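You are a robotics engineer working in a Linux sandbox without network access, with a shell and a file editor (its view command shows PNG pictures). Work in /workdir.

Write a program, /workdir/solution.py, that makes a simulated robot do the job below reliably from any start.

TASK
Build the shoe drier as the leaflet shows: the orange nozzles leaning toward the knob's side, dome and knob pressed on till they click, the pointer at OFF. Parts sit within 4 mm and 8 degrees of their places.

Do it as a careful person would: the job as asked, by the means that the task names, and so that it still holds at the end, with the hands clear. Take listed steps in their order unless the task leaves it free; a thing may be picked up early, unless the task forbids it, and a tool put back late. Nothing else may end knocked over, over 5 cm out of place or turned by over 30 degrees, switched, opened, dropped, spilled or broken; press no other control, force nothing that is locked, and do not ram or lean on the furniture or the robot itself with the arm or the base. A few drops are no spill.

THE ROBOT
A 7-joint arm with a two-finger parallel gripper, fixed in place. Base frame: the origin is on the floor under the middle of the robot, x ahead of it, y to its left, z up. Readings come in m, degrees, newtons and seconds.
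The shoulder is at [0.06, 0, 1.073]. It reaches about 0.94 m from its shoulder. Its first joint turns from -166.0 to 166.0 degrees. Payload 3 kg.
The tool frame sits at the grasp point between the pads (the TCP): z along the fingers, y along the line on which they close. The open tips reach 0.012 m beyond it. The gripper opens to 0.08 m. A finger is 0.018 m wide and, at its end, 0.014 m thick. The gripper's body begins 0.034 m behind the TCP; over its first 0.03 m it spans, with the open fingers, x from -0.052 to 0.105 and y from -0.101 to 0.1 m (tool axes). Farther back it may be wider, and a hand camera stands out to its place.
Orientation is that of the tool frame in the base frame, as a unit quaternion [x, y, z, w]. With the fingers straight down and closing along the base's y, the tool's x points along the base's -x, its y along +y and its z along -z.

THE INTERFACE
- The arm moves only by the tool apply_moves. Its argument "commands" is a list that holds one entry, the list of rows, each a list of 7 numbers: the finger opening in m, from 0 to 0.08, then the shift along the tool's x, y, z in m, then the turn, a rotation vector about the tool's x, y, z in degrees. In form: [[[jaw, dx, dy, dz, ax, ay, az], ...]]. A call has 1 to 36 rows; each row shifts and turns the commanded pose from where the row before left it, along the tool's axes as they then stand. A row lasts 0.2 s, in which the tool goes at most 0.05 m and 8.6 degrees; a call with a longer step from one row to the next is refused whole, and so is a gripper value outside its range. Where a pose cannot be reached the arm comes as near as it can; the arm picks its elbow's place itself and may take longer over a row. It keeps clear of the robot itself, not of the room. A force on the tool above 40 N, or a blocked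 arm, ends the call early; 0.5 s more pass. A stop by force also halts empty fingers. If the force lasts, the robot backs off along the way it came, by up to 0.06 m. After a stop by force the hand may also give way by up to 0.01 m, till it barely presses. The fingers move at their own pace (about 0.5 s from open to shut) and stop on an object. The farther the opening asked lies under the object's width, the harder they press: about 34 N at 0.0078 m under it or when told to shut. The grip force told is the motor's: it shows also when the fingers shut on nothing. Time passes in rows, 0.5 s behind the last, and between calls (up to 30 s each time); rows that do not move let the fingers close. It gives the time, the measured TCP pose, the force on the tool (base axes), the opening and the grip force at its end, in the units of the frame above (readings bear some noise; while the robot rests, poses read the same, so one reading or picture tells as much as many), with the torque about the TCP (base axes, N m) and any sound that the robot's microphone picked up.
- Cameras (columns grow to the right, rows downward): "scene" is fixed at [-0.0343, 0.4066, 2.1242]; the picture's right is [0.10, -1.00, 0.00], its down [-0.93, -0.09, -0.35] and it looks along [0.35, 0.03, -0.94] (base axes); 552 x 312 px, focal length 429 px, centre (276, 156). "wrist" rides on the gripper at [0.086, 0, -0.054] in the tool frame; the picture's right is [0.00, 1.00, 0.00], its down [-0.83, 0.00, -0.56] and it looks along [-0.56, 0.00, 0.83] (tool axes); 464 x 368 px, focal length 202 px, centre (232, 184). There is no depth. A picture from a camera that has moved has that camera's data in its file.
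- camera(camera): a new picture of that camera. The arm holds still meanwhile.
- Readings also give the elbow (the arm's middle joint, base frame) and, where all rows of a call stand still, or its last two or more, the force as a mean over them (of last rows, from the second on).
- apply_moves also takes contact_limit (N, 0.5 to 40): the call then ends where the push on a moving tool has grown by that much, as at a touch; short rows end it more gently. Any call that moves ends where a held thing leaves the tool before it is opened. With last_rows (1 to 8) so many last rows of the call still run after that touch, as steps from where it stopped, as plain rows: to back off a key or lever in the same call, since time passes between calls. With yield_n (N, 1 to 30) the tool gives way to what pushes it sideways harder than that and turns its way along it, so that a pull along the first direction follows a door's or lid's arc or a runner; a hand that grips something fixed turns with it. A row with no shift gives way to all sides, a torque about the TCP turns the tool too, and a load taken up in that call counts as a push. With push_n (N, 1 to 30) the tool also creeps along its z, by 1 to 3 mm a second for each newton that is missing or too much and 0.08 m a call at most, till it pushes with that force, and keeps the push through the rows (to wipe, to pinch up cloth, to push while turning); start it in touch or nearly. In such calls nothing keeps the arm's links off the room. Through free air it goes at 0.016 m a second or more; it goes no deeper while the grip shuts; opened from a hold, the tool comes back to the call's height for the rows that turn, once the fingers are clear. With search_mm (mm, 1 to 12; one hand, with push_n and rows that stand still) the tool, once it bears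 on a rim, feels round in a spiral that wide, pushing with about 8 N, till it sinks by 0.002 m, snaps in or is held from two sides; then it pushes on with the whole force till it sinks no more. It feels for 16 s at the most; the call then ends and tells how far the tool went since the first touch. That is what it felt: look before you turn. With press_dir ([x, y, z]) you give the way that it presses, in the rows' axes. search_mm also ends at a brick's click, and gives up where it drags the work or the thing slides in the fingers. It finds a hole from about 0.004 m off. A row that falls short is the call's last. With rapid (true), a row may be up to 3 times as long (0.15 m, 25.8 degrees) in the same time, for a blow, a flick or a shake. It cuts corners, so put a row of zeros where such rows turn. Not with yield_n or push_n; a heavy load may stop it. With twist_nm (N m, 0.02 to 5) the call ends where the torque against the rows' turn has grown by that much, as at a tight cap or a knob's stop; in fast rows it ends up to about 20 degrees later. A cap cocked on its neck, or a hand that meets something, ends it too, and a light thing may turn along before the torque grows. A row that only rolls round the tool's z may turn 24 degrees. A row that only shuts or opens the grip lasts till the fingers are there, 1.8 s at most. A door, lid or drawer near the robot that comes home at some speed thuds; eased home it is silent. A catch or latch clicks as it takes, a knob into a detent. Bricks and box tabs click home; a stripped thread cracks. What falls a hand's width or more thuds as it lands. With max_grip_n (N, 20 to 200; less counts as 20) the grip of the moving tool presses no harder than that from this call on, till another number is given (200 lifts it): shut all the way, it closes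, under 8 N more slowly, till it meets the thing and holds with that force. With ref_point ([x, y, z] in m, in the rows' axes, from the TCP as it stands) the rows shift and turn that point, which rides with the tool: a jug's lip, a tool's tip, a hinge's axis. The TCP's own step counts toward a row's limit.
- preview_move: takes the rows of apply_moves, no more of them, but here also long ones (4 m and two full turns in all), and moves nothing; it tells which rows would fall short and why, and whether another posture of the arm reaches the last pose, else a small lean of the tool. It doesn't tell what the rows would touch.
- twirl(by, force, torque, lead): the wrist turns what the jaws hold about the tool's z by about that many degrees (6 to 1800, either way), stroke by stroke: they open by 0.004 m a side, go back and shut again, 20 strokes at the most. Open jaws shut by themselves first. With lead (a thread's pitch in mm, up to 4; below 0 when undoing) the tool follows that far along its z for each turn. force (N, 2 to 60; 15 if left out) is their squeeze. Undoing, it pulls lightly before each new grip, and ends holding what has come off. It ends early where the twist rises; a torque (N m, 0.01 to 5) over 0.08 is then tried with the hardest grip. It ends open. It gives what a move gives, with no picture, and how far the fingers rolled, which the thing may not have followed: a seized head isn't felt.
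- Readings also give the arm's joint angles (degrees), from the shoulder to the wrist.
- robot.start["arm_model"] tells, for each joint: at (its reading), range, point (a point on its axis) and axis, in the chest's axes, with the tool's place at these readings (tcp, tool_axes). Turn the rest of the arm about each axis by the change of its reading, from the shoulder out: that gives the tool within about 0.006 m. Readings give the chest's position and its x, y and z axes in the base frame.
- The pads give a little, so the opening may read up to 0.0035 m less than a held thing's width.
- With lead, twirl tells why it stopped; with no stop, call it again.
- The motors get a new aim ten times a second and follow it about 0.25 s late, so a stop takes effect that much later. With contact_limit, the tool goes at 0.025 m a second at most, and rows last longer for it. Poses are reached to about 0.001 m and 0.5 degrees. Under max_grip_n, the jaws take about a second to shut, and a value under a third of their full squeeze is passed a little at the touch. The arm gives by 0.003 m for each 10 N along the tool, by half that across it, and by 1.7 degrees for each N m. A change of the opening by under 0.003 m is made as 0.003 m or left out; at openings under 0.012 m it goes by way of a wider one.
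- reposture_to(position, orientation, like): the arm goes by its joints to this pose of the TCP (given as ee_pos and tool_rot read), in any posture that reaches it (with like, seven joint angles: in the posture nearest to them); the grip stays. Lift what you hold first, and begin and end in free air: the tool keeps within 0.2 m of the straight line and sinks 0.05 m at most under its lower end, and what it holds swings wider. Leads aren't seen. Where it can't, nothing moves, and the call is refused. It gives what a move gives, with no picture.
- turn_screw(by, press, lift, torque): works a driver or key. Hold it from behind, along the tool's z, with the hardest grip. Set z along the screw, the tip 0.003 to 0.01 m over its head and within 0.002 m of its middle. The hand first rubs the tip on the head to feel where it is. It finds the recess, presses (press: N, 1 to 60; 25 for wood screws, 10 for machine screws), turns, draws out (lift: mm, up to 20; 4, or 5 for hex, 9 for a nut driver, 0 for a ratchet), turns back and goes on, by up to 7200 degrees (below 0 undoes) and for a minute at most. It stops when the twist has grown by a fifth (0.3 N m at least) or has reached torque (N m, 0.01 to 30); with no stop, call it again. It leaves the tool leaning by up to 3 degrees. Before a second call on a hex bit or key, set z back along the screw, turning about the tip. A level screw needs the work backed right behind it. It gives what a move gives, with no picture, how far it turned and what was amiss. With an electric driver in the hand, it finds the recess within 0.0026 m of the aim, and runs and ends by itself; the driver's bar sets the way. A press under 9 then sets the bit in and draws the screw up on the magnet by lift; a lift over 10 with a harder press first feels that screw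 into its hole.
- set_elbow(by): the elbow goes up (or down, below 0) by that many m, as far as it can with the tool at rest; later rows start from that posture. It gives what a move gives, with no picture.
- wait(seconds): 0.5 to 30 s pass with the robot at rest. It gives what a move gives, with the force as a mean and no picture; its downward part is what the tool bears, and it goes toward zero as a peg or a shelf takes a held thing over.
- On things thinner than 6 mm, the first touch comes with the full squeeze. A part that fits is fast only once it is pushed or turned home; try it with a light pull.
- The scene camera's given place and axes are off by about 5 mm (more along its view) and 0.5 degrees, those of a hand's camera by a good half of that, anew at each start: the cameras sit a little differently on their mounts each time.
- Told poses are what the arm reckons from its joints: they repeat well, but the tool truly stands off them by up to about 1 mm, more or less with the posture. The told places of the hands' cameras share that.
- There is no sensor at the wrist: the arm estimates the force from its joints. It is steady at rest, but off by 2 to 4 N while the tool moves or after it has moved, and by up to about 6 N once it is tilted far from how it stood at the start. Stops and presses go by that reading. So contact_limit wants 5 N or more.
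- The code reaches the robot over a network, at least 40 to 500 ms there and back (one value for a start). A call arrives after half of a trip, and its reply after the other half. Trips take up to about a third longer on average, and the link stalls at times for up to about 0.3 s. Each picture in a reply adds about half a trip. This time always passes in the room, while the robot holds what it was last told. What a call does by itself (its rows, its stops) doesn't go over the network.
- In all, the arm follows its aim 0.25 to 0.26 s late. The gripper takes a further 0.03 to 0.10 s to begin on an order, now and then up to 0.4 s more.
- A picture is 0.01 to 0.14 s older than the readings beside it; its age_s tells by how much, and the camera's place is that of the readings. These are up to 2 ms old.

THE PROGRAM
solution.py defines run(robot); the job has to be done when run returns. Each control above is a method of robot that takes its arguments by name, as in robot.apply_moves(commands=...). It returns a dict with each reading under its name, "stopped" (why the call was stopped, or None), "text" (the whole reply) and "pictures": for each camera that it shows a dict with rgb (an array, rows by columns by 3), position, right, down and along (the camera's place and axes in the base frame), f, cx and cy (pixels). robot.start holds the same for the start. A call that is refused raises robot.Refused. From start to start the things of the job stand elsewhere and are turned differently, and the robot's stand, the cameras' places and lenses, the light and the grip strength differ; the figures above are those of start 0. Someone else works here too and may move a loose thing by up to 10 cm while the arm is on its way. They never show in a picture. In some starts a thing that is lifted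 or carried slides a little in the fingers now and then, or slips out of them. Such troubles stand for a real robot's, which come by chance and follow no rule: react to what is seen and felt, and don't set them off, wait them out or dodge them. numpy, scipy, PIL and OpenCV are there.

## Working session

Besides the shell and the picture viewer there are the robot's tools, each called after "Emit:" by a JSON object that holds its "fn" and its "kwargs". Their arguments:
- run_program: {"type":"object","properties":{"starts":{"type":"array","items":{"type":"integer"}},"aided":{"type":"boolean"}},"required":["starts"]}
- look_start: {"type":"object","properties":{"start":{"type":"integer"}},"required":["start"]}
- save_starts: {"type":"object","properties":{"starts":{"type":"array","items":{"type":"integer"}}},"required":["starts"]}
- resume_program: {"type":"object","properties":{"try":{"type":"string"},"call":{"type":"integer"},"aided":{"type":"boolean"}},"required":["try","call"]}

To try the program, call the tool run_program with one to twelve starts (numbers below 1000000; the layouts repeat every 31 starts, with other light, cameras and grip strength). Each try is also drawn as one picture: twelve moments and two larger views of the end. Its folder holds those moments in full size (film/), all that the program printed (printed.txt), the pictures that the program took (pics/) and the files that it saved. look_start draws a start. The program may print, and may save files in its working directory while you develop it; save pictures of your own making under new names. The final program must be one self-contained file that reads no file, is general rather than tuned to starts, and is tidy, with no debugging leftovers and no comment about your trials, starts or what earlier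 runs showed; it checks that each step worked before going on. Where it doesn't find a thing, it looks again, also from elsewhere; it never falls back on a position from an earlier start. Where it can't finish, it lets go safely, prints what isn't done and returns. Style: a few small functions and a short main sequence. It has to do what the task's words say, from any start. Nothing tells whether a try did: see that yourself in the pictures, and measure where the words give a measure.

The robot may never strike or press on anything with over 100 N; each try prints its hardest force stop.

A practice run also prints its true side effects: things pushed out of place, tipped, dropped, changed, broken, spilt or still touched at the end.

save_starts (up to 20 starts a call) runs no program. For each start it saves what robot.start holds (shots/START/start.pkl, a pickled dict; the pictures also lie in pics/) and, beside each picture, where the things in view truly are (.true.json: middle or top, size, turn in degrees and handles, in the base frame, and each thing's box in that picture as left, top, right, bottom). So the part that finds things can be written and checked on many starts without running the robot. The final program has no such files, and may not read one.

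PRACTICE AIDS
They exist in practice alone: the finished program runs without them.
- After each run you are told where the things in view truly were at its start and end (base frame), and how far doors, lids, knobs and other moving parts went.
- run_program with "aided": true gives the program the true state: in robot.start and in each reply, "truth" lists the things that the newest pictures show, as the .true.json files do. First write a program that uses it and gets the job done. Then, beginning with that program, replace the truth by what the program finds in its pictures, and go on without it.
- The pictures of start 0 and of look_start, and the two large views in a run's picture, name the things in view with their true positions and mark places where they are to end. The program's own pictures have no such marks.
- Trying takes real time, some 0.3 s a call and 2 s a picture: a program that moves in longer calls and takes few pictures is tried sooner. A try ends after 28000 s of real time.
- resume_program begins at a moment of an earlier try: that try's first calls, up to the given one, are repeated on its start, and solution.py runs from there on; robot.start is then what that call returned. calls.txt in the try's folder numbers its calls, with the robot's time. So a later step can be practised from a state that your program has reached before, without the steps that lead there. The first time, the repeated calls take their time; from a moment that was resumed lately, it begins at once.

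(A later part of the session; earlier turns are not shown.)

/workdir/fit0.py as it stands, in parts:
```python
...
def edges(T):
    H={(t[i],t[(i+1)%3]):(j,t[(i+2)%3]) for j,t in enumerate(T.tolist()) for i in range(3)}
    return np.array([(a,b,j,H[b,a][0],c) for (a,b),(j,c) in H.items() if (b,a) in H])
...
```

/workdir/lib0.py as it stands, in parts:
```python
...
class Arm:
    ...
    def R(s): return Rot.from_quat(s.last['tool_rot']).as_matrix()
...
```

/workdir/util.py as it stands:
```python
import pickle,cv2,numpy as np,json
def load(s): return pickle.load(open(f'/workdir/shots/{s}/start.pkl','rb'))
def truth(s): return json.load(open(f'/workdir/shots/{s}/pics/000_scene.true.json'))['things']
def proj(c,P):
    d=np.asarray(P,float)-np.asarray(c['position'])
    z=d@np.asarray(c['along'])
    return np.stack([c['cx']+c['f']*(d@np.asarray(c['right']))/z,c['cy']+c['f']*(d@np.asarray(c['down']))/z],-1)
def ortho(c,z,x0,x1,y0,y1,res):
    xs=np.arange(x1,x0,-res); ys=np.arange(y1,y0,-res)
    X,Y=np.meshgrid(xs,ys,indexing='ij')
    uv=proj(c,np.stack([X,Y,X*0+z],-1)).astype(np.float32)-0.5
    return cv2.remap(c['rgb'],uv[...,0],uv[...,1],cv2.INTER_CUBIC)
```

View /workdir/v/a.png

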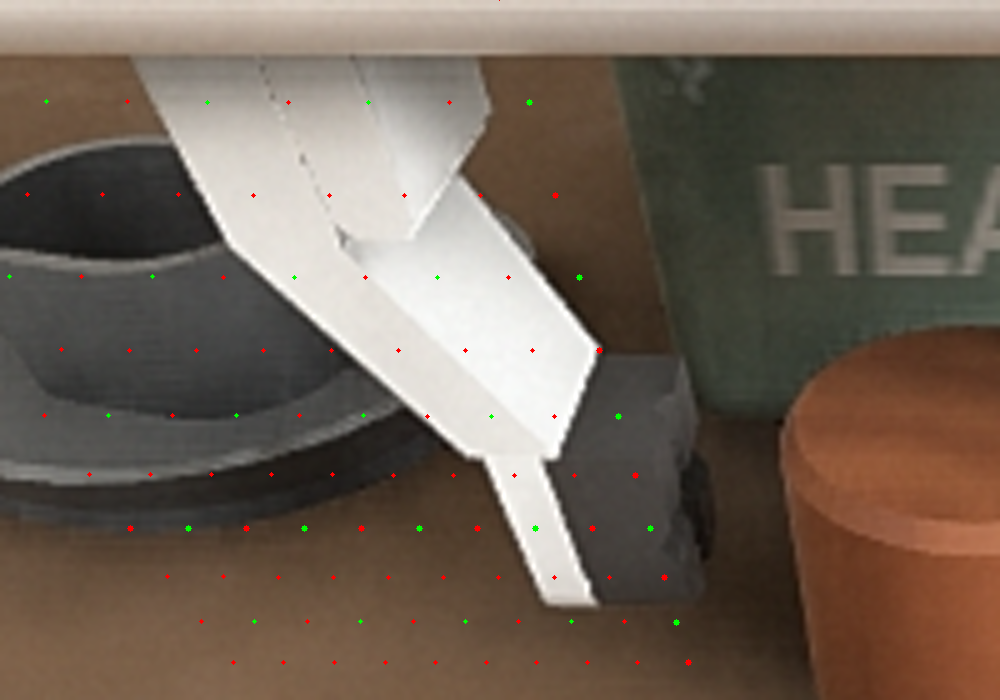

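```bash
mkdir -p /workdir/src; cd /workdir; cat > src/a_shapes.py <<'E'
"""Builds the shoe drier.

The wrist camera surveys the table, and models of the parts are fitted to the edges in its
pictures. Each part is then gripped, measured in the hand, set on its seat and checked.
Lengths are in metres and angles in degrees, unless a name or a comment says otherwise.
"""
import itertools
from dataclasses import dataclass

import cv2
import numpy as np
from scipy import ndimage
from scipy.spatial import Delaunay, cKDTree
from scipy.spatial.transform import Rotation

TABLE = 0.74
UP = np.array([0.0, 0.0, 1.0])


class Trouble(Exception):
    """A step did not go as planned."""


# ---------------------------------------------------------------- poses

def unit(v):
    return v / (np.linalg.norm(v, axis=-1, keepdims=True) + 1e-30)


def dot(a, b):
    return np.sum(a * b, axis=-1)


def cross2(a, b):
    return a[..., 0] * b[..., 1] - a[..., 1] * b[..., 0]


def frame(position=(0, 0, 0), turn=(0, 0, 0)):
    """A 4 x 4 pose from a position and a rotation vector."""
    pose = np.eye(4)
    pose[:3, :3] = Rotation.from_rotvec(np.radians(turn)).as_matrix()
    pose[:3, 3] = position
    return pose


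def upright(x, y, z, yaw=0.0):
    return frame((x, y, z), (0, 0, yaw))


def inverse(pose):
    return np.linalg.inv(pose)


def carry(pose, points):
    return points @ pose[:3, :3].T + pose[:3, 3]


def raised(pose, height):
    return frame(height * UP) @ pose


def turn_of(pose):
    return np.degrees(Rotation.from_matrix(pose[:3, :3]).as_rotvec())


def yaw_of(pose):
    return np.degrees(np.arctan2(pose[1, 0], pose[0, 0]))


def tool_pose(position, heading, lean=0.0):
    """The tool with its camera facing the heading and its fingers leaning that way."""
    return upright(*position, heading) @ frame(turn=(0, 180 - lean, 0))


# ---------------------------------------------------------------- shapes
# A shape is a set of lofts through rounded rectangles, in millimetres:
# (height, half length, half width, corner radius, centre x, centre y).

def rings(section, profile, at=(0, 0)):
    """The section, grown by each (height, offset) of the profile."""
    return [(z, *np.add(section, grow), *at) for z, grow in profile]


def solid(loft):
    def cap(ring):
        return (ring[0], *np.multiply(ring[1:4], 0.01), *ring[4:])
    return [cap(loft[0]), *loft, cap(loft[-1])]


def hollow(loft):
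    return [*loft, loft[0]]


def puck(radius, height, foot, top, at=(0, 0), z=0):
    profile = [(z, -foot), (z + foot, 0), (z + height - top, 0), (z + height, -top)]
    return solid(rings([radius] * 3, profile, at))


def tube(section, height, wall, bevel, at=(0, 0), z=0):
    profile = [(z, -bevel), (z + bevel, 0), (z + height - bevel, 0), (z + height, -bevel),
               (z + height, -wall), (z, -wall)]
    return hollow(rings(section, profile, at))


def socket(section, height, at):
    return solid(rings(section, [(55, 0), (54.5 + height, 0), (55 + height, -0.5)], at))


def nozzle(*sections):
    return solid([(z, a, b, r, 0, y) for z, a, b, r, y in sections])


class Shape:
    """A triangle mesh with its edges, and points spread over its surface."""

    def __init__(self, *lofts, facets=5):
        around = 4 * facets + 4
        angle = np.concatenate([np.linspace(k, k + 1, facets + 1) for k in range(4)]) * np.pi / 2
        corner = np.repeat([(1, 1), (-1, 1), (-1, -1), (1, -1)], facets + 1, axis=0)
        vertices, faces = [], []
        for loft in lofts:
            first, bands = around * len(vertices), len(loft) - 1
            closed = loft[0] == loft[-1]
            for z, a, b, r, x, y in loft[:bands + (not closed)]:
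                r = min(r, 0.999 * a, 0.999 * b)
                xy = corner * (a - r, b - r) + r * np.c_[np.cos(angle), np.sin(angle)] + (x, y)
                vertices.append(np.c_[xy, np.full(around, z)] / 1000)
            band, i = np.divmod(np.arange(bands * around), around)
            low, high, j = band * around, (band + 1) % (bands + (not closed)) * around, (i + 1) % around
            faces += [first + np.c_[low + i, low + j, high + j], first + np.c_[low + i, high + j, high + i]]
        self.vertices, self.faces = np.vstack(vertices), np.vstack(faces)
        owner = {(f[k - 1], f[k]): n for n, f in enumerate(self.faces.tolist()) for k in range(3)}
        self.edges = np.array([(a, b, n, owner[b, a]) for (a, b), n in owner.items() if (b, a) in owner])
        p, q, r = self.vertices[self.faces.T]
        normal = unit(np.cross(q - p, r - p))
        a, b, left, right = self.edges.T
        self.creases = (dot(normal[left], normal[right]) < 0.64) & (a < b)
        self.skin = self.spread(0.005)

    def spread(self, spacing):
        points = []
        for p, q, r in self.vertices[self.faces]:
            s, t = np.meshgrid(*(np.linspace(0, 1, 2 + int(np.linalg.norm(e) / spacing)) for e in (q - p, r - q)))
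            points.append(p + s.reshape(-1, 1) * (q - p + t.reshape(-1, 1) * (r - q)))
        points = np.vstack(points)
        return points[np.unique(np.round(points / spacing), axis=0, return_index=True)[1]]


BIG_SOCKETS = [(-60, 34), (60, 34)]
GLOVE_SOCKETS = [(-120, -55), (120, -55)]
RING, SHAFT = (-45, -52), (45, -52)

SHAPES = {
    "base": Shape(solid(rings((149.5, 89.5, 5), [(8, 0), (51.2, 0), (55, -3.8)])),
                  *(socket((16.4, 20.4, 12.3), 23.5, at) for at in BIG_SOCKETS),
                  *(socket((15.4, 12.4, 10.4), 23, at) for at in GLOVE_SOCKETS),
                  tube([22.4] * 3, 12, 3.9, 0.5, RING, 55),
                  puck(6.9, 1.5, 0.1, 0.1, SHAFT, 55), puck(2.7, 11.4, 0.1, 0.1, SHAFT, 55)),
    "plug": Shape(puck(17.5, 31, 1.5, 1.5), facets=8),
    "dome": Shape(puck(25.6, 37.3, 0.5, 3.4), facets=8),
    "knob": Shape(puck(14.4, 20, 0.3, 2), facets=8),
    "collar": Shape(hollow(rings((16.9, 20.9, 12.6), [(0, 0), (0, 25.1), (8.4, 28), (8.4, 24.9), (2.6, 21.9),
                                                      (2.6, 3.2), (22, 3.2), (22, 0)]))),
    "long duct": Shape(tube((13, 17, 9), 160, 2.7, 1.3)),
    "short duct": Shape(tube((12, 9, 7.3), 100, 2.7, 1.3)),
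    "shoe nozzle": Shape(nozzle((0, 16.4, 20.6, 12.8, 0), (21.3, 16.4, 20.6, 12.8, 0), (32.2, 17.1, 21.2, 13.1, -2.4),
                                (45.4, 17.4, 21.4, 14.9, -10.4), (55.8, 15.1, 19.2, 10.9, -21),
                                (61.5, 9.4, 12.5, 6, -31.3))),
    "glove nozzle": Shape(nozzle((0, 15.6, 12.5, 10.6, 0), (18.1, 15.6, 12.5, 10.6, 0), (29.1, 21.7, 10.7, 8.8, 0),
                                 (35.4, 24.9, 9.9, 7.6, 0), (55.7, 24.9, 10.1, 8.2, 0), (65.3, 20, 8.2, 6.6, 0),
                                 (69.7, 10.8, 4.6, 2.6, 0))),
}


@dataclass(eq=False)
class Thing:
    kind: str
    pose: np.ndarray
    seat: object = None

    @property
    def shape(self):
        return SHAPES[self.kind]

E
cat > dev.py <<'E'
import pickle,glob,re,numpy as np,cv2,json,sys
NAMES={'drier base':'base','cedar plug':'plug','vent dome':'dome','timer knob':'knob','drip collar':'collar','long air duct':'long duct','short air duct':'short duct','shoe nozzle':'shoe nozzle','glove nozzle':'glove nozzle'}
import types
def build(parts=None):
    src=''.join(open(f).read() for f in sorted(glob.glob('/workdir/src/[a-z]_*.py')) if parts is None or f.split('/')[-1][0] in parts)
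    open('/workdir/built.py','w').write(src)
    m=types.ModuleType('built'); sys.modules['built']=m; exec(compile(src,'/workdir/built.py','exec'),m.__dict__); return m
def surveys():
    d={int(re.findall(r'start(\d+)',f)[0]):f for f in glob.glob('/workdir/runs/01[12]_start*/shots.pkl')}
    return dict(sorted(d.items(),key=lambda kv:kv[0]%31))
def true_things(m,shots):
    out=[]
    for s in shots:
        for t in s['truth'] or []:
            if t['name'] not in NAMES: continue
            k=NAMES[t['name']]; T=m.upright(*t['centre'][:2],t['foot_top_z'][0],t['yaw'])
            if k=='shoe nozzle': T=T@m.frame((0,.012,0))
            if not any(o.kind==k and np.linalg.norm(o.pose[:2,3]-T[:2,3])<.01 for o in out): out.append(m.Thing(k,T))
    return out
def tile(ims,cols,out='/workdir/v/a.png'):
    ims=list(ims)
    while len(ims)%cols: ims.append(ims[0]*0)
    cv2.imwrite(out,np.vstack([np.hstack(ims[i:i+cols]) for i in range(0,len(ims),cols)])[...,::-1])
E
cat > col0.py <<'E'
from dev import *
import time
t=time.time(); m=build('a'); print(time.time()-t,{k:(len(s.faces),len(s.skin)) for k,s in m.SHAPES.items()})
from util import proj
D={}
for st,f in surveys().items():
    S=pickle.load(open(f,'rb')); T=true_things(m,S)
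    print(st,len(T),end=' ')
    for c in S:
        ID=np.zeros((368,464),np.uint8)
        hull=cv2.convexHull(np.float32([t.pose[:2,3] for t in T]))[:,0]
        X=np.c_[hull,np.full(len(hull),.74)]
        if ((X-c['position'])@np.array(c['along'])).min()>.02: cv2.fillConvexPoly(ID,np.int32(proj(c,X)),100)
        order=sorted(range(len(T)),key=lambda i:-np.linalg.norm(T[i].pose[:2,3]-c['position'][:2])-(T[i].kind=='base'))
        for i in order:
            t=T[i]; X=m.carry(t.pose,t.shape.vertices)
            if ((X-c['position'])@np.array(c['along'])).min()<.02: continue
            uv=np.int32(np.round((proj(c,X)-.5)*16))
            for j,F in enumerate(t.shape.faces):
                cv2.fillConvexPoly(ID,uv[F],(i+1) if t.kind!='base' or j<48*4 else 50,shift=4)
        ID[325:]=0; ID[225:,:175]=0; ID[225:,290:]=0
        rgb=c['rgb'].astype(float)
        tab=cv2.erode(np.uint8(ID==100),np.ones((9,9)))>0
        if tab.sum()<500: continue
        ref=np.median(rgb[tab],0)
        D.setdefault('ref',[]).append((st,*ref))
        for i in np.unique(ID):
            if i==0: continue
            k='table' if i==100 else 'socket' if i==50 else T[i-1].kind
            M=tab if i==100 else cv2.erode(np.uint8(ID==i),np.ones((5,5)))>0
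            px=rgb[M]
            if len(px)==0: continue
            px=px[np.random.choice(len(px),min(len(px),1000 if i==100 else 100))]
            D.setdefault(k,[]).append(np.c_[px,np.tile(ref,(len(px),1)),np.full(len(px),st)])
D={k:np.vstack(v) for k,v in D.items()}
pickle.dump(D,open('col.pkl','wb'))
for st in list(surveys())[:8]: print(st,D['ref'][D['ref'][:,0]==st][:,1:].astype(int).tolist())
E
python col0.py; python -c "import matplotlib; print(matplotlib.__version__)"; python -c "import sklearn"; python -c "import torch"
```

```text
0.45752549171447754 {'base': (1728, 6659), 'plug': (360, 238), 'dome': (360, 426), 'knob': (360, 130), 'collar': (384, 804), 'long duct': (288, 990), 'short duct': (288, 462), 'shoe nozzle': (336, 409), 'glove nozzle': (384, 372)}
31 14 1 14 33 14 3 14 35 14 5 14 6 14 38 14 8 14 9 14 41 14 11 14 12 14 13 14 14 14 15 14 16 14 17 14 18 14 19 14 20 14 21 14 31 [[111, 84, 60], [127, 97, 71], [123, 94, 67], [120, 93, 69], [143, 112, 85], [117, 91, 68], [116, 89, 65], [123, 96, 72], [125, 98, 75]]
1 [[115, 91, 67], [120, 96, 71], [141, 114, 86], [133, 111, 88], [111, 90, 70], [130, 102, 75], [173, 136, 94], [117, 95, 72], [100, 80, 61]]
33 [[120, 99, 82], [115, 94, 78], [108, 88, 72], [111, 91, 76], [124, 103, 88], [113, 94, 80], [114, 94, 78], [106, 89, 77], [104, 86, 74]]
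3 [[106, 87, 71], [123, 101, 83], [113, 92, 76], [126, 104, 86], [120, 99, 82], [104, 86, 71], [102, 83, 68], [112, 91, 74], [118, 96, 79]]
35 [[105, 81, 60], [99, 77, 57], [104, 80, 59], [99, 76, 55], [120, 95, 72], [110, 88, 67], [101, 80, 60], [100, 79, 60], [83, 66, 49]]
5 [[105, 83, 66], [110, 88, 71], [111, 89, 71], [104, 84, 68], [105, 84, 69], [106, 86, 69], [113, 90, 72], [109, 88, 70], [98, 78, 62]]
6 [[129, 97, 70], [121, 91, 66], [128, 97, 70], [109, 83, 62], [114, 88, 67], [119, 92, 69], [115, 87, 64], [123, 95, 70], [136, 107, 83]]
38 [[124, 96, 73], [130, 102, 78], [116, 90, 68], [128, 100, 77], [120, 96, 75], [118, 94, 74], [111, 87, 66], [135, 109, 87], [123, 99, 79]]Traceback (most recent call last):
  File "<string>", line 1, in <module>
    import matplotlib; print(matplotlib.__version__)
    ^^^^^^^^^^^^^^^^^
ModuleNotFoundError: No module named 'matplotlib'
Traceback (most recent call last):
  File "<string>", line 1, in <module>
    import sklearn
ModuleNotFoundError: No module named 'sklearn'
Traceback (most recent call last):
  File "<string>", line 1, in <module>
    import torch
ModuleNotFoundError: No module named 'torch'
```

```bash
cd /workdir; cat > col1.py <<'E'
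from dev import *
D=pickle.load(open('col.pkl','rb')); ref=D.pop('ref')
G={st:np.median(ref[ref[:,0]==st][:,1:],0) for st in np.unique(ref[:,0])}
def feat(X):
    r=np.array([G[s] for s in X[:,6]]); L=np.log((X[:,:3]+8)/(r+8))
    return np.c_[L[:,1],L[:,0]-L[:,1],L[:,2]-L[:,1]]
col={'table':(150,90,40),'base':(0,200,0),'plug':(255,0,255),'dome':(200,200,255),'knob':(90,90,90),'collar':(0,120,255),'long duct':(255,255,255),'short duct':(255,255,255),'shoe nozzle':(255,100,0),'glove nozzle':(255,255,0),'socket':(255,0,0)}
ims=[np.zeros((600,600,3),np.uint8) for _ in range(3)]
P=[]
for k,X in D.items():
    F=feat(X); print(k,len(F),np.percentile(F,[2,50,98],axis=0).T.round(2).tolist())
    F=F[np.random.choice(len(F),6000 if k=='table' else 1500)]
    P+=[(f,col[k]) for f in F]
for i in np.random.permutation(len(P)):
    f,c=P[i]
    for im,(x,y) in zip(ims,((f[1]*400+250,300-f[2]*250-120),(f[1]*400+250,200-f[0]*180),(f[2]*250+420,200-f[0]*180))):
        cv2.circle(im,(int(x),int(y)),1,c,-1)
tile(ims,3)
E
python col1.py
```

```text
base 19800 [[-0.25, 0.45, 0.82], [-0.35, -0.32, -0.24], [0.03, 0.1, 0.15]]
plug 13939 [[-1.04, 0.15, 0.49], [0.0, 0.22, 0.38], [-0.36, -0.11, 0.04]]
collar 25519 [[-0.95, -0.02, 0.48], [-0.26, -0.22, -0.15], [0.15, 0.21, 0.26]]
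long duct 24047 [[-0.72, 0.47, 0.97], [-0.23, -0.17, -0.09], [0.03, 0.14, 0.22]]
shoe nozzle 22647 [[-0.94, 0.02, 0.71], [0.06, 0.43, 0.55], [-0.83, -0.51, -0.03]]
short duct 22144 [[-0.86, 0.36, 0.96], [-0.22, -0.15, -0.06], [0.0, 0.12, 0.21]]
glove nozzle 20154 [[-0.51, 0.31, 0.93], [-0.2, -0.0, 0.15], [-1.37, -0.87, -0.14]]
knob 10919 [[-1.51, -0.24, 0.9], [-0.25, -0.2, -0.01], [-0.03, 0.19, 0.24]]
socket 18321 [[-2.51, -1.16, 0.15], [-0.36, -0.24, -0.06], [-0.0, 0.17, 0.31]]
table 198000 [[-0.57, 0.0, 0.35], [-0.06, 0.0, 0.05], [-0.07, -0.0, 0.08]]
dome 11728 [[-0.32, 0.7, 1.07], [-0.24, -0.18, -0.09], [0.02, 0.16, 0.24]]
```

View /workdir/v/a.png

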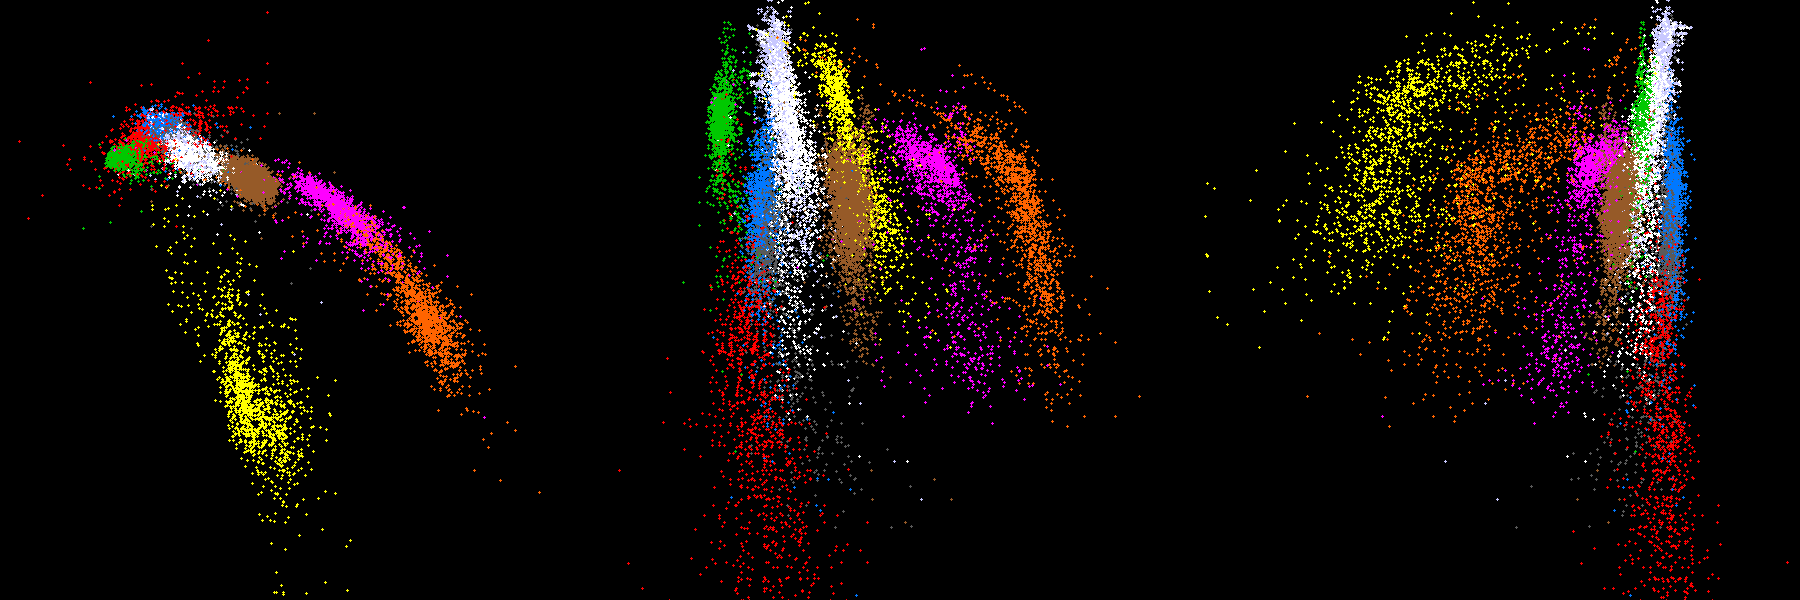

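```bash
cd /workdir; cat > col2.py <<'E'
from dev import *
D=pickle.load(open('col.pkl','rb')); ref=D.pop('ref')
G={st:np.median(ref[ref[:,0]==st][:,1:],0) for st in np.unique(ref[:,0])}
def feat(X):
    r=np.array([G[s] for s in X[:,6]]); L=np.log((X[:,:3]+8)/(r+8))
    return np.c_[L[:,1],L[:,0]-L[:,1],L[:,2]-L[:,1]]
D['white']=np.vstack([D.pop('long duct'),D.pop('short duct'),D.pop('dome')])
for k,X in D.items():
    F=feat(X); w=np.ones(len(F))
    if k=='knob': F=F[F[:,0]<0.1]; w=w[:len(F)]
    for _ in range(20):
        mu=(F*w[:,None]).sum(0)/w.sum(); C=((F-mu)*w[:,None]).T@(F-mu)/len(F)
        d=np.sum((F-mu)@np.linalg.inv(C)*(F-mu),1); w=(6+3)/(6+d)
    sl=C[0,1:]/C[0,0]; R=C[1:,1:]-np.outer(sl,sl)*C[0,0]; s2=R[0,1]/R[0,0]
    print(k,mu.round(2),'sig',np.sqrt([C[0,0],R[0,0],R[1,1]-s2**2*R[0,0]]).round(3),'slopes',sl.round(2),s2.round(2))
from util import *
s=load(0); print(s['arm_model']); print(s['joint angles'], s['ee_pos'])
E
python col2.py
```

```text
base [ 0.45 -0.32  0.1 ] sig [0.16  0.019 0.018] slopes [0.   0.06] 0.21
plug [ 0.08  0.22 -0.11] sig [0.312 0.047 0.036] slopes [-0.11  0.16] -0.85
collar [-0.02 -0.22  0.21] sig [0.239 0.019 0.019] slopes [0. 0.] -0.19
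shoe nozzle [-0.04  0.42 -0.5 ] sig [0.334 0.05  0.076] slopes [-0.16  0.28] -2.01
glove nozzle [ 0.32  0.   -0.85] sig [0.348 0.033 0.152] slopes [-0.14  0.34] -2.18
knob [-0.31 -0.19  0.18] sig [0.303 0.034 0.029] slopes [-0.06  0.09] -0.53
socket [-1.11 -0.23  0.17] sig [0.607 0.052 0.052] slopes [-0.04 -0.02] 0.46
table [-0.01  0.   -0.  ] sig [0.15  0.021 0.026] slopes [-0.04  0.06] -0.62
white [ 0.47 -0.16  0.14] sig [0.331 0.024 0.024] slopes [-0.05  0.09] -0.68
{'at': [22.22, -36.25, 0.5, 148.34, 0.31, 67.84, 22.48], 'range': [[-164.0, 164.0], [-99.0, 99.0], [-164.0, 164.0], [6.0, 174.0], [-164.0, 164.0], [-33.0, 179.0], [-209.0, 119.0]], 'point': [[0.06, 0.0, 0.0], [0.06, 0.0, 0.0], [-0.113, -0.0707, 0.2548], [-0.0517, -0.0448, 0.3036], [0.3056, 0.1036, 0.2357], [0.3056, 0.1036, 0.2357], [0.387, 0.1373, 0.1288]], 'axis': [[0.0, 0.0, 1.0], [-0.3781, 0.9258, 0.0], [-0.5474, -0.2236, 0.8065], [-0.3846, 0.9231, -0.0051], [0.8561, 0.3546, -0.3761], [-0.3827, 0.9239, -0.0001], [0.0013, 0.0004, -1.0]], 'slides': [False, False, False, False, False, False, False], 'tcp': [0.3871, 0.1374, 0.0288], 'tool_axes': [[-1.0, -0.0004, -0.0013], [-0.0004, 1.0, 0.0004], [0.0013, 0.0004, -1.0]]}
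[22.2, -36.2, 0.5, 148.3, 0.3, 67.8, 22.5] [0.387, 0.1375, 1.1017]
```

```bash
cd /workdir; cat > src/b_vision.py <<'E'

# ---------------------------------------------------------------- pictures
# A colour is told by its log brightness, redness and blueness against the table's:
# their means, their spreads, and how redness follows brightness and blueness both.

COLOURS = {
    "wood": ((0.1, 0.0, 0.0), (0.45, 0.028, 0.035), (-0.04, 0.03, -0.6)),
    "green": ((0.4, -0.32, 0.1), (0.3, 0.022, 0.022), (0.0, 0.06, 0.2)),
    "white": ((0.5, -0.16, 0.14), (0.35, 0.025, 0.025), (-0.05, 0.09, -0.7)),
    "grey": ((-0.3, -0.22, 0.2), (0.45, 0.028, 0.028), (0.0, 0.02, -0.2)),
    "cedar": ((0.05, 0.22, -0.11), (0.35, 0.047, 0.036), (-0.11, 0.16, -0.85)),
    "orange": ((0.0, 0.42, -0.49), (0.35, 0.05, 0.08), (-0.16, 0.28, -2.0)),
    "yellow": ((0.3, 0.0, -0.85), (0.35, 0.035, 0.16), (-0.14, 0.34, -2.2)),
}
COLOUR_OF = {"base": "green", "plug": "cedar", "dome": "white", "knob": "grey", "collar": "grey",
             "long duct": "white", "short duct": "white", "shoe nozzle": "orange", "glove nozzle": "yellow"}
FINGER = [(0.009, -0.001, 0.014, 0.010), (0.009, -0.001, 0.016, -0.009), (0.011, 0.009, 0.027, -0.022),
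          (0.011, 0.008, 0.027, -0.045)]


def log_colour(rgb):
    log = np.log(rgb + 8.0)
    return np.stack([log[..., 1], log[..., 0] - log[..., 1], log[..., 2] - log[..., 1]], axis=-1)


def sample(image, pixels):
    """The image between its pixels; zero outside it."""
    flat = np.float32(pixels).reshape(-1, 2)
    grid = np.resize(flat, (len(flat) // 1024 + 1, 1024, 2))
    values = cv2.remap(image, grid, None, cv2.INTER_LINEAR).reshape(-1, *image.shape[2:])
    return values[:len(flat)].reshape(*np.shape(pixels)[:-1], *image.shape[2:])


class Camera:
    """What is learnt about a camera: how it truly sits on its mount, and the table's colour in it."""

    def __init__(self):
        self.offset = np.eye(4)
        self.table_colour = None


class View:
    """A picture with its camera's pose."""

    def __init__(self, picture, camera):
        self.rgb, self.camera = np.float32(picture["rgb"]), camera
        self.mount = frame(picture["position"])
        self.mount[:3, :3] = np.transpose([picture["right"], picture["down"], picture["along"]])
        self.focal, self.centre = picture["f"], np.array([picture["cx"], picture["cy"]]) - 0.5
        self.usable = np.zeros(self.rgb.shape[:2], np.float32)
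        self.usable[3:-3, 3:-3] = 1
        self.shares = {}

    @property
    def pose(self):
        return self.mount @ self.camera.offset

    def project(self, points):
        local = carry(inverse(self.pose), points)
        depth = local[..., 2]
        return self.focal * local[..., :2] / np.maximum(depth, 1e-3)[..., None] + self.centre, depth

    def mask_hand(self, tool, opening):
        for side, stretch in itertools.product((-1, 1), zip(FINGER, FINGER[1:])):
            corners = [(s * x, side * (opening / 2 + y), z) for x, *ys, z in stretch for y in ys for s in (-1, 1)]
            pixels = np.int32(np.round(self.project(carry(tool, np.array(corners)))[0]))
            cv2.fillConvexPoly(self.usable, cv2.convexHull(pixels), 0)
        self.usable[int(self.project(carry(tool, np.array([0.021, 0, -0.034])))[0][1]) - 6:] = 0
        self.usable = cv2.erode(self.usable, np.ones((5, 5)))

    def share(self, colour):
        """For each pixel, the chance that it has this colour."""
        if not self.shares:
            seen = log_colour(cv2.GaussianBlur(self.rgb, (0, 0), 0.6)) - self.camera.table_colour
            for name, (mean, spread, slope) in COLOURS.items():
                light, red, blue = np.moveaxis(seen - mean, -1, 0)
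                red = red - slope[0] * light
                blue = blue - slope[1] * light - slope[2] * red
                distance = (light / spread[0]) ** 2 + (red / spread[1]) ** 2 + (blue / spread[2]) ** 2
                self.shares[name] = (1 + distance / 6) ** -4.5 / np.prod(spread)
            total = sum(self.shares.values()) + 1
            self.shares = {name: np.float32(value / total * self.usable) for name, value in self.shares.items()}
        return self.shares[colour]


def table_colour(views, points):
    """The commonest colour at these points of the table."""
    seen = []
    for view in views:
        pixels = view.project(points)[0]
        seen.append(log_colour(sample(view.rgb, pixels)[sample(view.usable, pixels) > 0.9]))
    seen = np.vstack(seen)
    colour = np.median(seen, axis=0)
    for _ in range(5):
        colour = np.median(seen[np.linalg.norm((seen - colour) * (0.2, 1, 1), axis=1) < 0.1], axis=0)
    return colour


# ---------------------------------------------------------------- fitting shapes to edges

def facing(thing, view):
    """The projected vertices, their depths, and each face's area: above zero where it faces the camera."""
    pixels, depth = view.project(carry(thing.pose, thing.shape.vertices))
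    a, b, c = pixels[thing.shape.faces.T]
    return pixels, depth, cross2(c - a, b - a) * (depth[thing.shape.faces].min(axis=1) > 0.015)


def hidden(view, pixels, depth, things):
    """Which of these projected points lie behind one of the things."""
    behind = np.zeros(len(pixels), bool)
    for thing in things:
        corners, depths, area = facing(thing, view)
        faces, area = thing.shape.faces[area > 1e-3], area[area > 1e-3]
        triangles = corners[faces]
        low, high = triangles.min(axis=1), triangles.max(axis=1)
        near = np.flatnonzero(((pixels >= corners.min(axis=0)) & (pixels <= corners.max(axis=0))).all(axis=1))
        u, v = pixels[near].T[..., None]
        point, face = np.nonzero((u >= low[:, 0]) & (u <= high[:, 0]) & (v >= low[:, 1]) & (v <= high[:, 1]))
        arms = triangles[face] - pixels[near[point], None]
        weights = cross2(np.roll(arms, 1, axis=1), np.roll(arms, -1, axis=1)) / area[face, None]
        covers = (weights >= 0).all(axis=1) & (dot(weights, 1 / depths[faces[face]]) * (depth[near[point]] - 0.0015) > 1)
        behind[near[point[covers]]] = True
    return behind


def outline(thing, view, others):
    """Points on the thing's visible contours and creases, with their outward normals in the picture."""
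    pixels, depth, area = facing(thing, view)
    a, b, left, right = thing.shape.edges.T
    shown = (area[left] > 1e-3) & ((area[right] < 0) | thing.shape.creases)
    a, b = a[shown], b[shown]
    lengths = np.minimum(np.linalg.norm(pixels[b] - pixels[a], axis=1), 1000)
    along = np.arange(1, lengths.sum(), 2.0)
    edge = np.searchsorted(np.cumsum(lengths), along)
    part = 1 - (np.cumsum(lengths)[edge] - along) / lengths[edge]
    a, b = a[edge], b[edge]
    part = part * depth[a] / (part * depth[a] + (1 - part) * depth[b])
    vertices = carry(thing.pose, thing.shape.vertices)
    points = vertices[a] + part[:, None] * (vertices[b] - vertices[a])
    normals = unit(pixels[b] - pixels[a])[:, ::-1] * (-1, 1)
    pixels, depth = view.project(points)
    keep = np.flatnonzero(sample(view.usable, pixels) > 0.9)
    keep = keep[~hidden(view, pixels[keep] + 0.4 * normals[keep], depth[keep], {thing, *others})]
    return points[keep], normals[keep]


def nearest_edges(view, pixels, normals, width):
    """How far along each normal the picture has an edge, and how clear that edge is (0 to 1)."""
    steps = np.arange(-3 * width - 1.5, 3 * width + 1.6, 0.25)
    line = pixels[:, None] + steps[:, None] * normals[:, None]
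    sideways = normals[:, None, ::-1] * (1, -1)
    profile = np.mean([sample(view.rgb, line + k * sideways) for k in (-1, 0, 1)], axis=0)
    profile = ndimage.gaussian_filter1d(np.sqrt(profile + 4), 1.5, axis=1)
    slope, steps = np.linalg.norm(profile[:, 4:] - profile[:, :-4], axis=-1), steps[3:-3]
    before, here, after = slope[:, :-2], slope[:, 1:-1], slope[:, 2:]
    merit = ((here >= after) & (here > before)) * np.sqrt(here) * np.exp(-0.5 * (steps / width) ** 2)
    best = np.arange(len(pixels)), merit.argmax(axis=1)
    bend = np.minimum(before[best] - 2 * here[best] + after[best], -1e-6)
    offsets = steps[best[1]] + np.clip(0.125 * (before[best] - after[best]) / bend, -0.2, 0.2)
    return offsets, here[best] ** 2 / (here[best] ** 2 + 0.5) * (merit[best] > 0)


def motion_rows(points, pulls, axes):
    """How far each point goes along its pull for a small shift and turn in these axes."""
    return np.c_[pulls @ axes[:3, :3], np.radians(np.cross(points - axes[:3, 3], pulls) @ axes[:3, :3])]


def fit(thing, views, others, slack, widths=(2, 1, 0.7), axes=None, camera_slack=None):
    """Moves the thing onto the edges in the views, within the slack (three shifts and three turns in
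    the axes). With camera_slack, the camera's offset is fitted too."""
    camera = views[0].camera
    axes = frame(thing.pose[:3, 3]) if axes is None else axes
    stiffness = np.diag(np.r_[slack, camera_slack or [1e-9] * 6] ** -2.0)
    moved = np.zeros(12)
    for width in widths:
        matrix, pull = stiffness.copy(), -stiffness @ moved
        for view in views:
            points, normals = outline(thing, view, others)
            pixels, depth = view.project(points)
            offsets, weights = nearest_edges(view, pixels, normals, width)
            weights = weights / (1 + (offsets / (0.7 * width)) ** 2) ** 2
            pulls = np.c_[normals * view.focal, -dot(normals, pixels - view.centre)] / depth[:, None]
            pulls = pulls @ view.pose[:3, :3].T
            rows = np.c_[motion_rows(points, pulls, axes), -motion_rows(points, pulls, view.pose)]
            matrix += rows.T @ (rows * weights[:, None])
            pull += rows.T @ (weights * offsets)
        step = np.linalg.solve(matrix, pull)
        moved += step
        thing.pose = axes @ frame(step[:3], step[3:6]) @ inverse(axes) @ thing.pose
        camera.offset = camera.offset @ frame(step[6:9], step[9:])


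def agreement(thing, views, others):
    """How well the views show the thing's edges and colour at its pose (0 to 1), and on how many points."""
    edges, colours = [], []
    for view in views:
        points, normals = outline(thing, view, others)
        pixels = view.project(points)[0]
        offsets, weights = nearest_edges(view, pixels, normals, 1)
        edges.append(np.sqrt(weights) * np.exp(-0.5 * (offsets / 0.7) ** 2))
        colours.append(sample(view.share(COLOUR_OF[thing.kind]), pixels - 2.5 * normals))
    edges, colours = np.concatenate(edges), np.concatenate(colours)
    if len(edges) < 20:
        return 0.0, len(edges)
    return edges.mean() * min(1.0, 0.1 + 3 * colours.mean()), len(edges)

E
cat > t_cls.py <<'E'
from dev import *
m=build('ab')
def views_of(S,m=m):
    cam=m.Camera(); V=[]
    for c in S:
        v=m.View(c,cam); T=m.frame(c['p']); T[:3,:3]=c['R']; v.mask_hand(T,c['w']); V.append(v)
    return V
if __name__=='__main__':
  pal=dict(wood=(60,40,20),green=(0,200,0),white=(255,255,255),grey=(0,120,255),cedar=(255,0,255),orange=(255,100,0),yellow=(255,255,0))
  ims=[]
  for st in (1,9,35,6,13,16):
    S=pickle.load(open(surveys()[st],'rb')); V=views_of(S); T=true_things(m,S)
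    c=T[0].pose[:3,3]; g=np.mgrid[-.3:.3:.01,-.3:.3:.01].reshape(2,-1).T
    V[0].camera.table_colour=m.table_colour(V,c+np.c_[g,0*g[:,0]]); print(np.exp(V[0].camera.table_colour))
    for v in (V[1],V[5]):
        ims.append(np.uint8(sum(v.share(k)[...,None]*np.array(p) for k,p in pal.items()))[::-1,::-1])
  tile(ims,4)
E
python t_cls.py
```

```text
[116.988304    1.2339443   0.7546462]
[103.375015    1.2643497   0.7692242]
[89.26173     1.2469577   0.77104664]
[95.84668    1.2915474  0.7542474]
[71.000015   1.3020754  0.7393923]
[98.000015   1.1314391  0.8658919]
```

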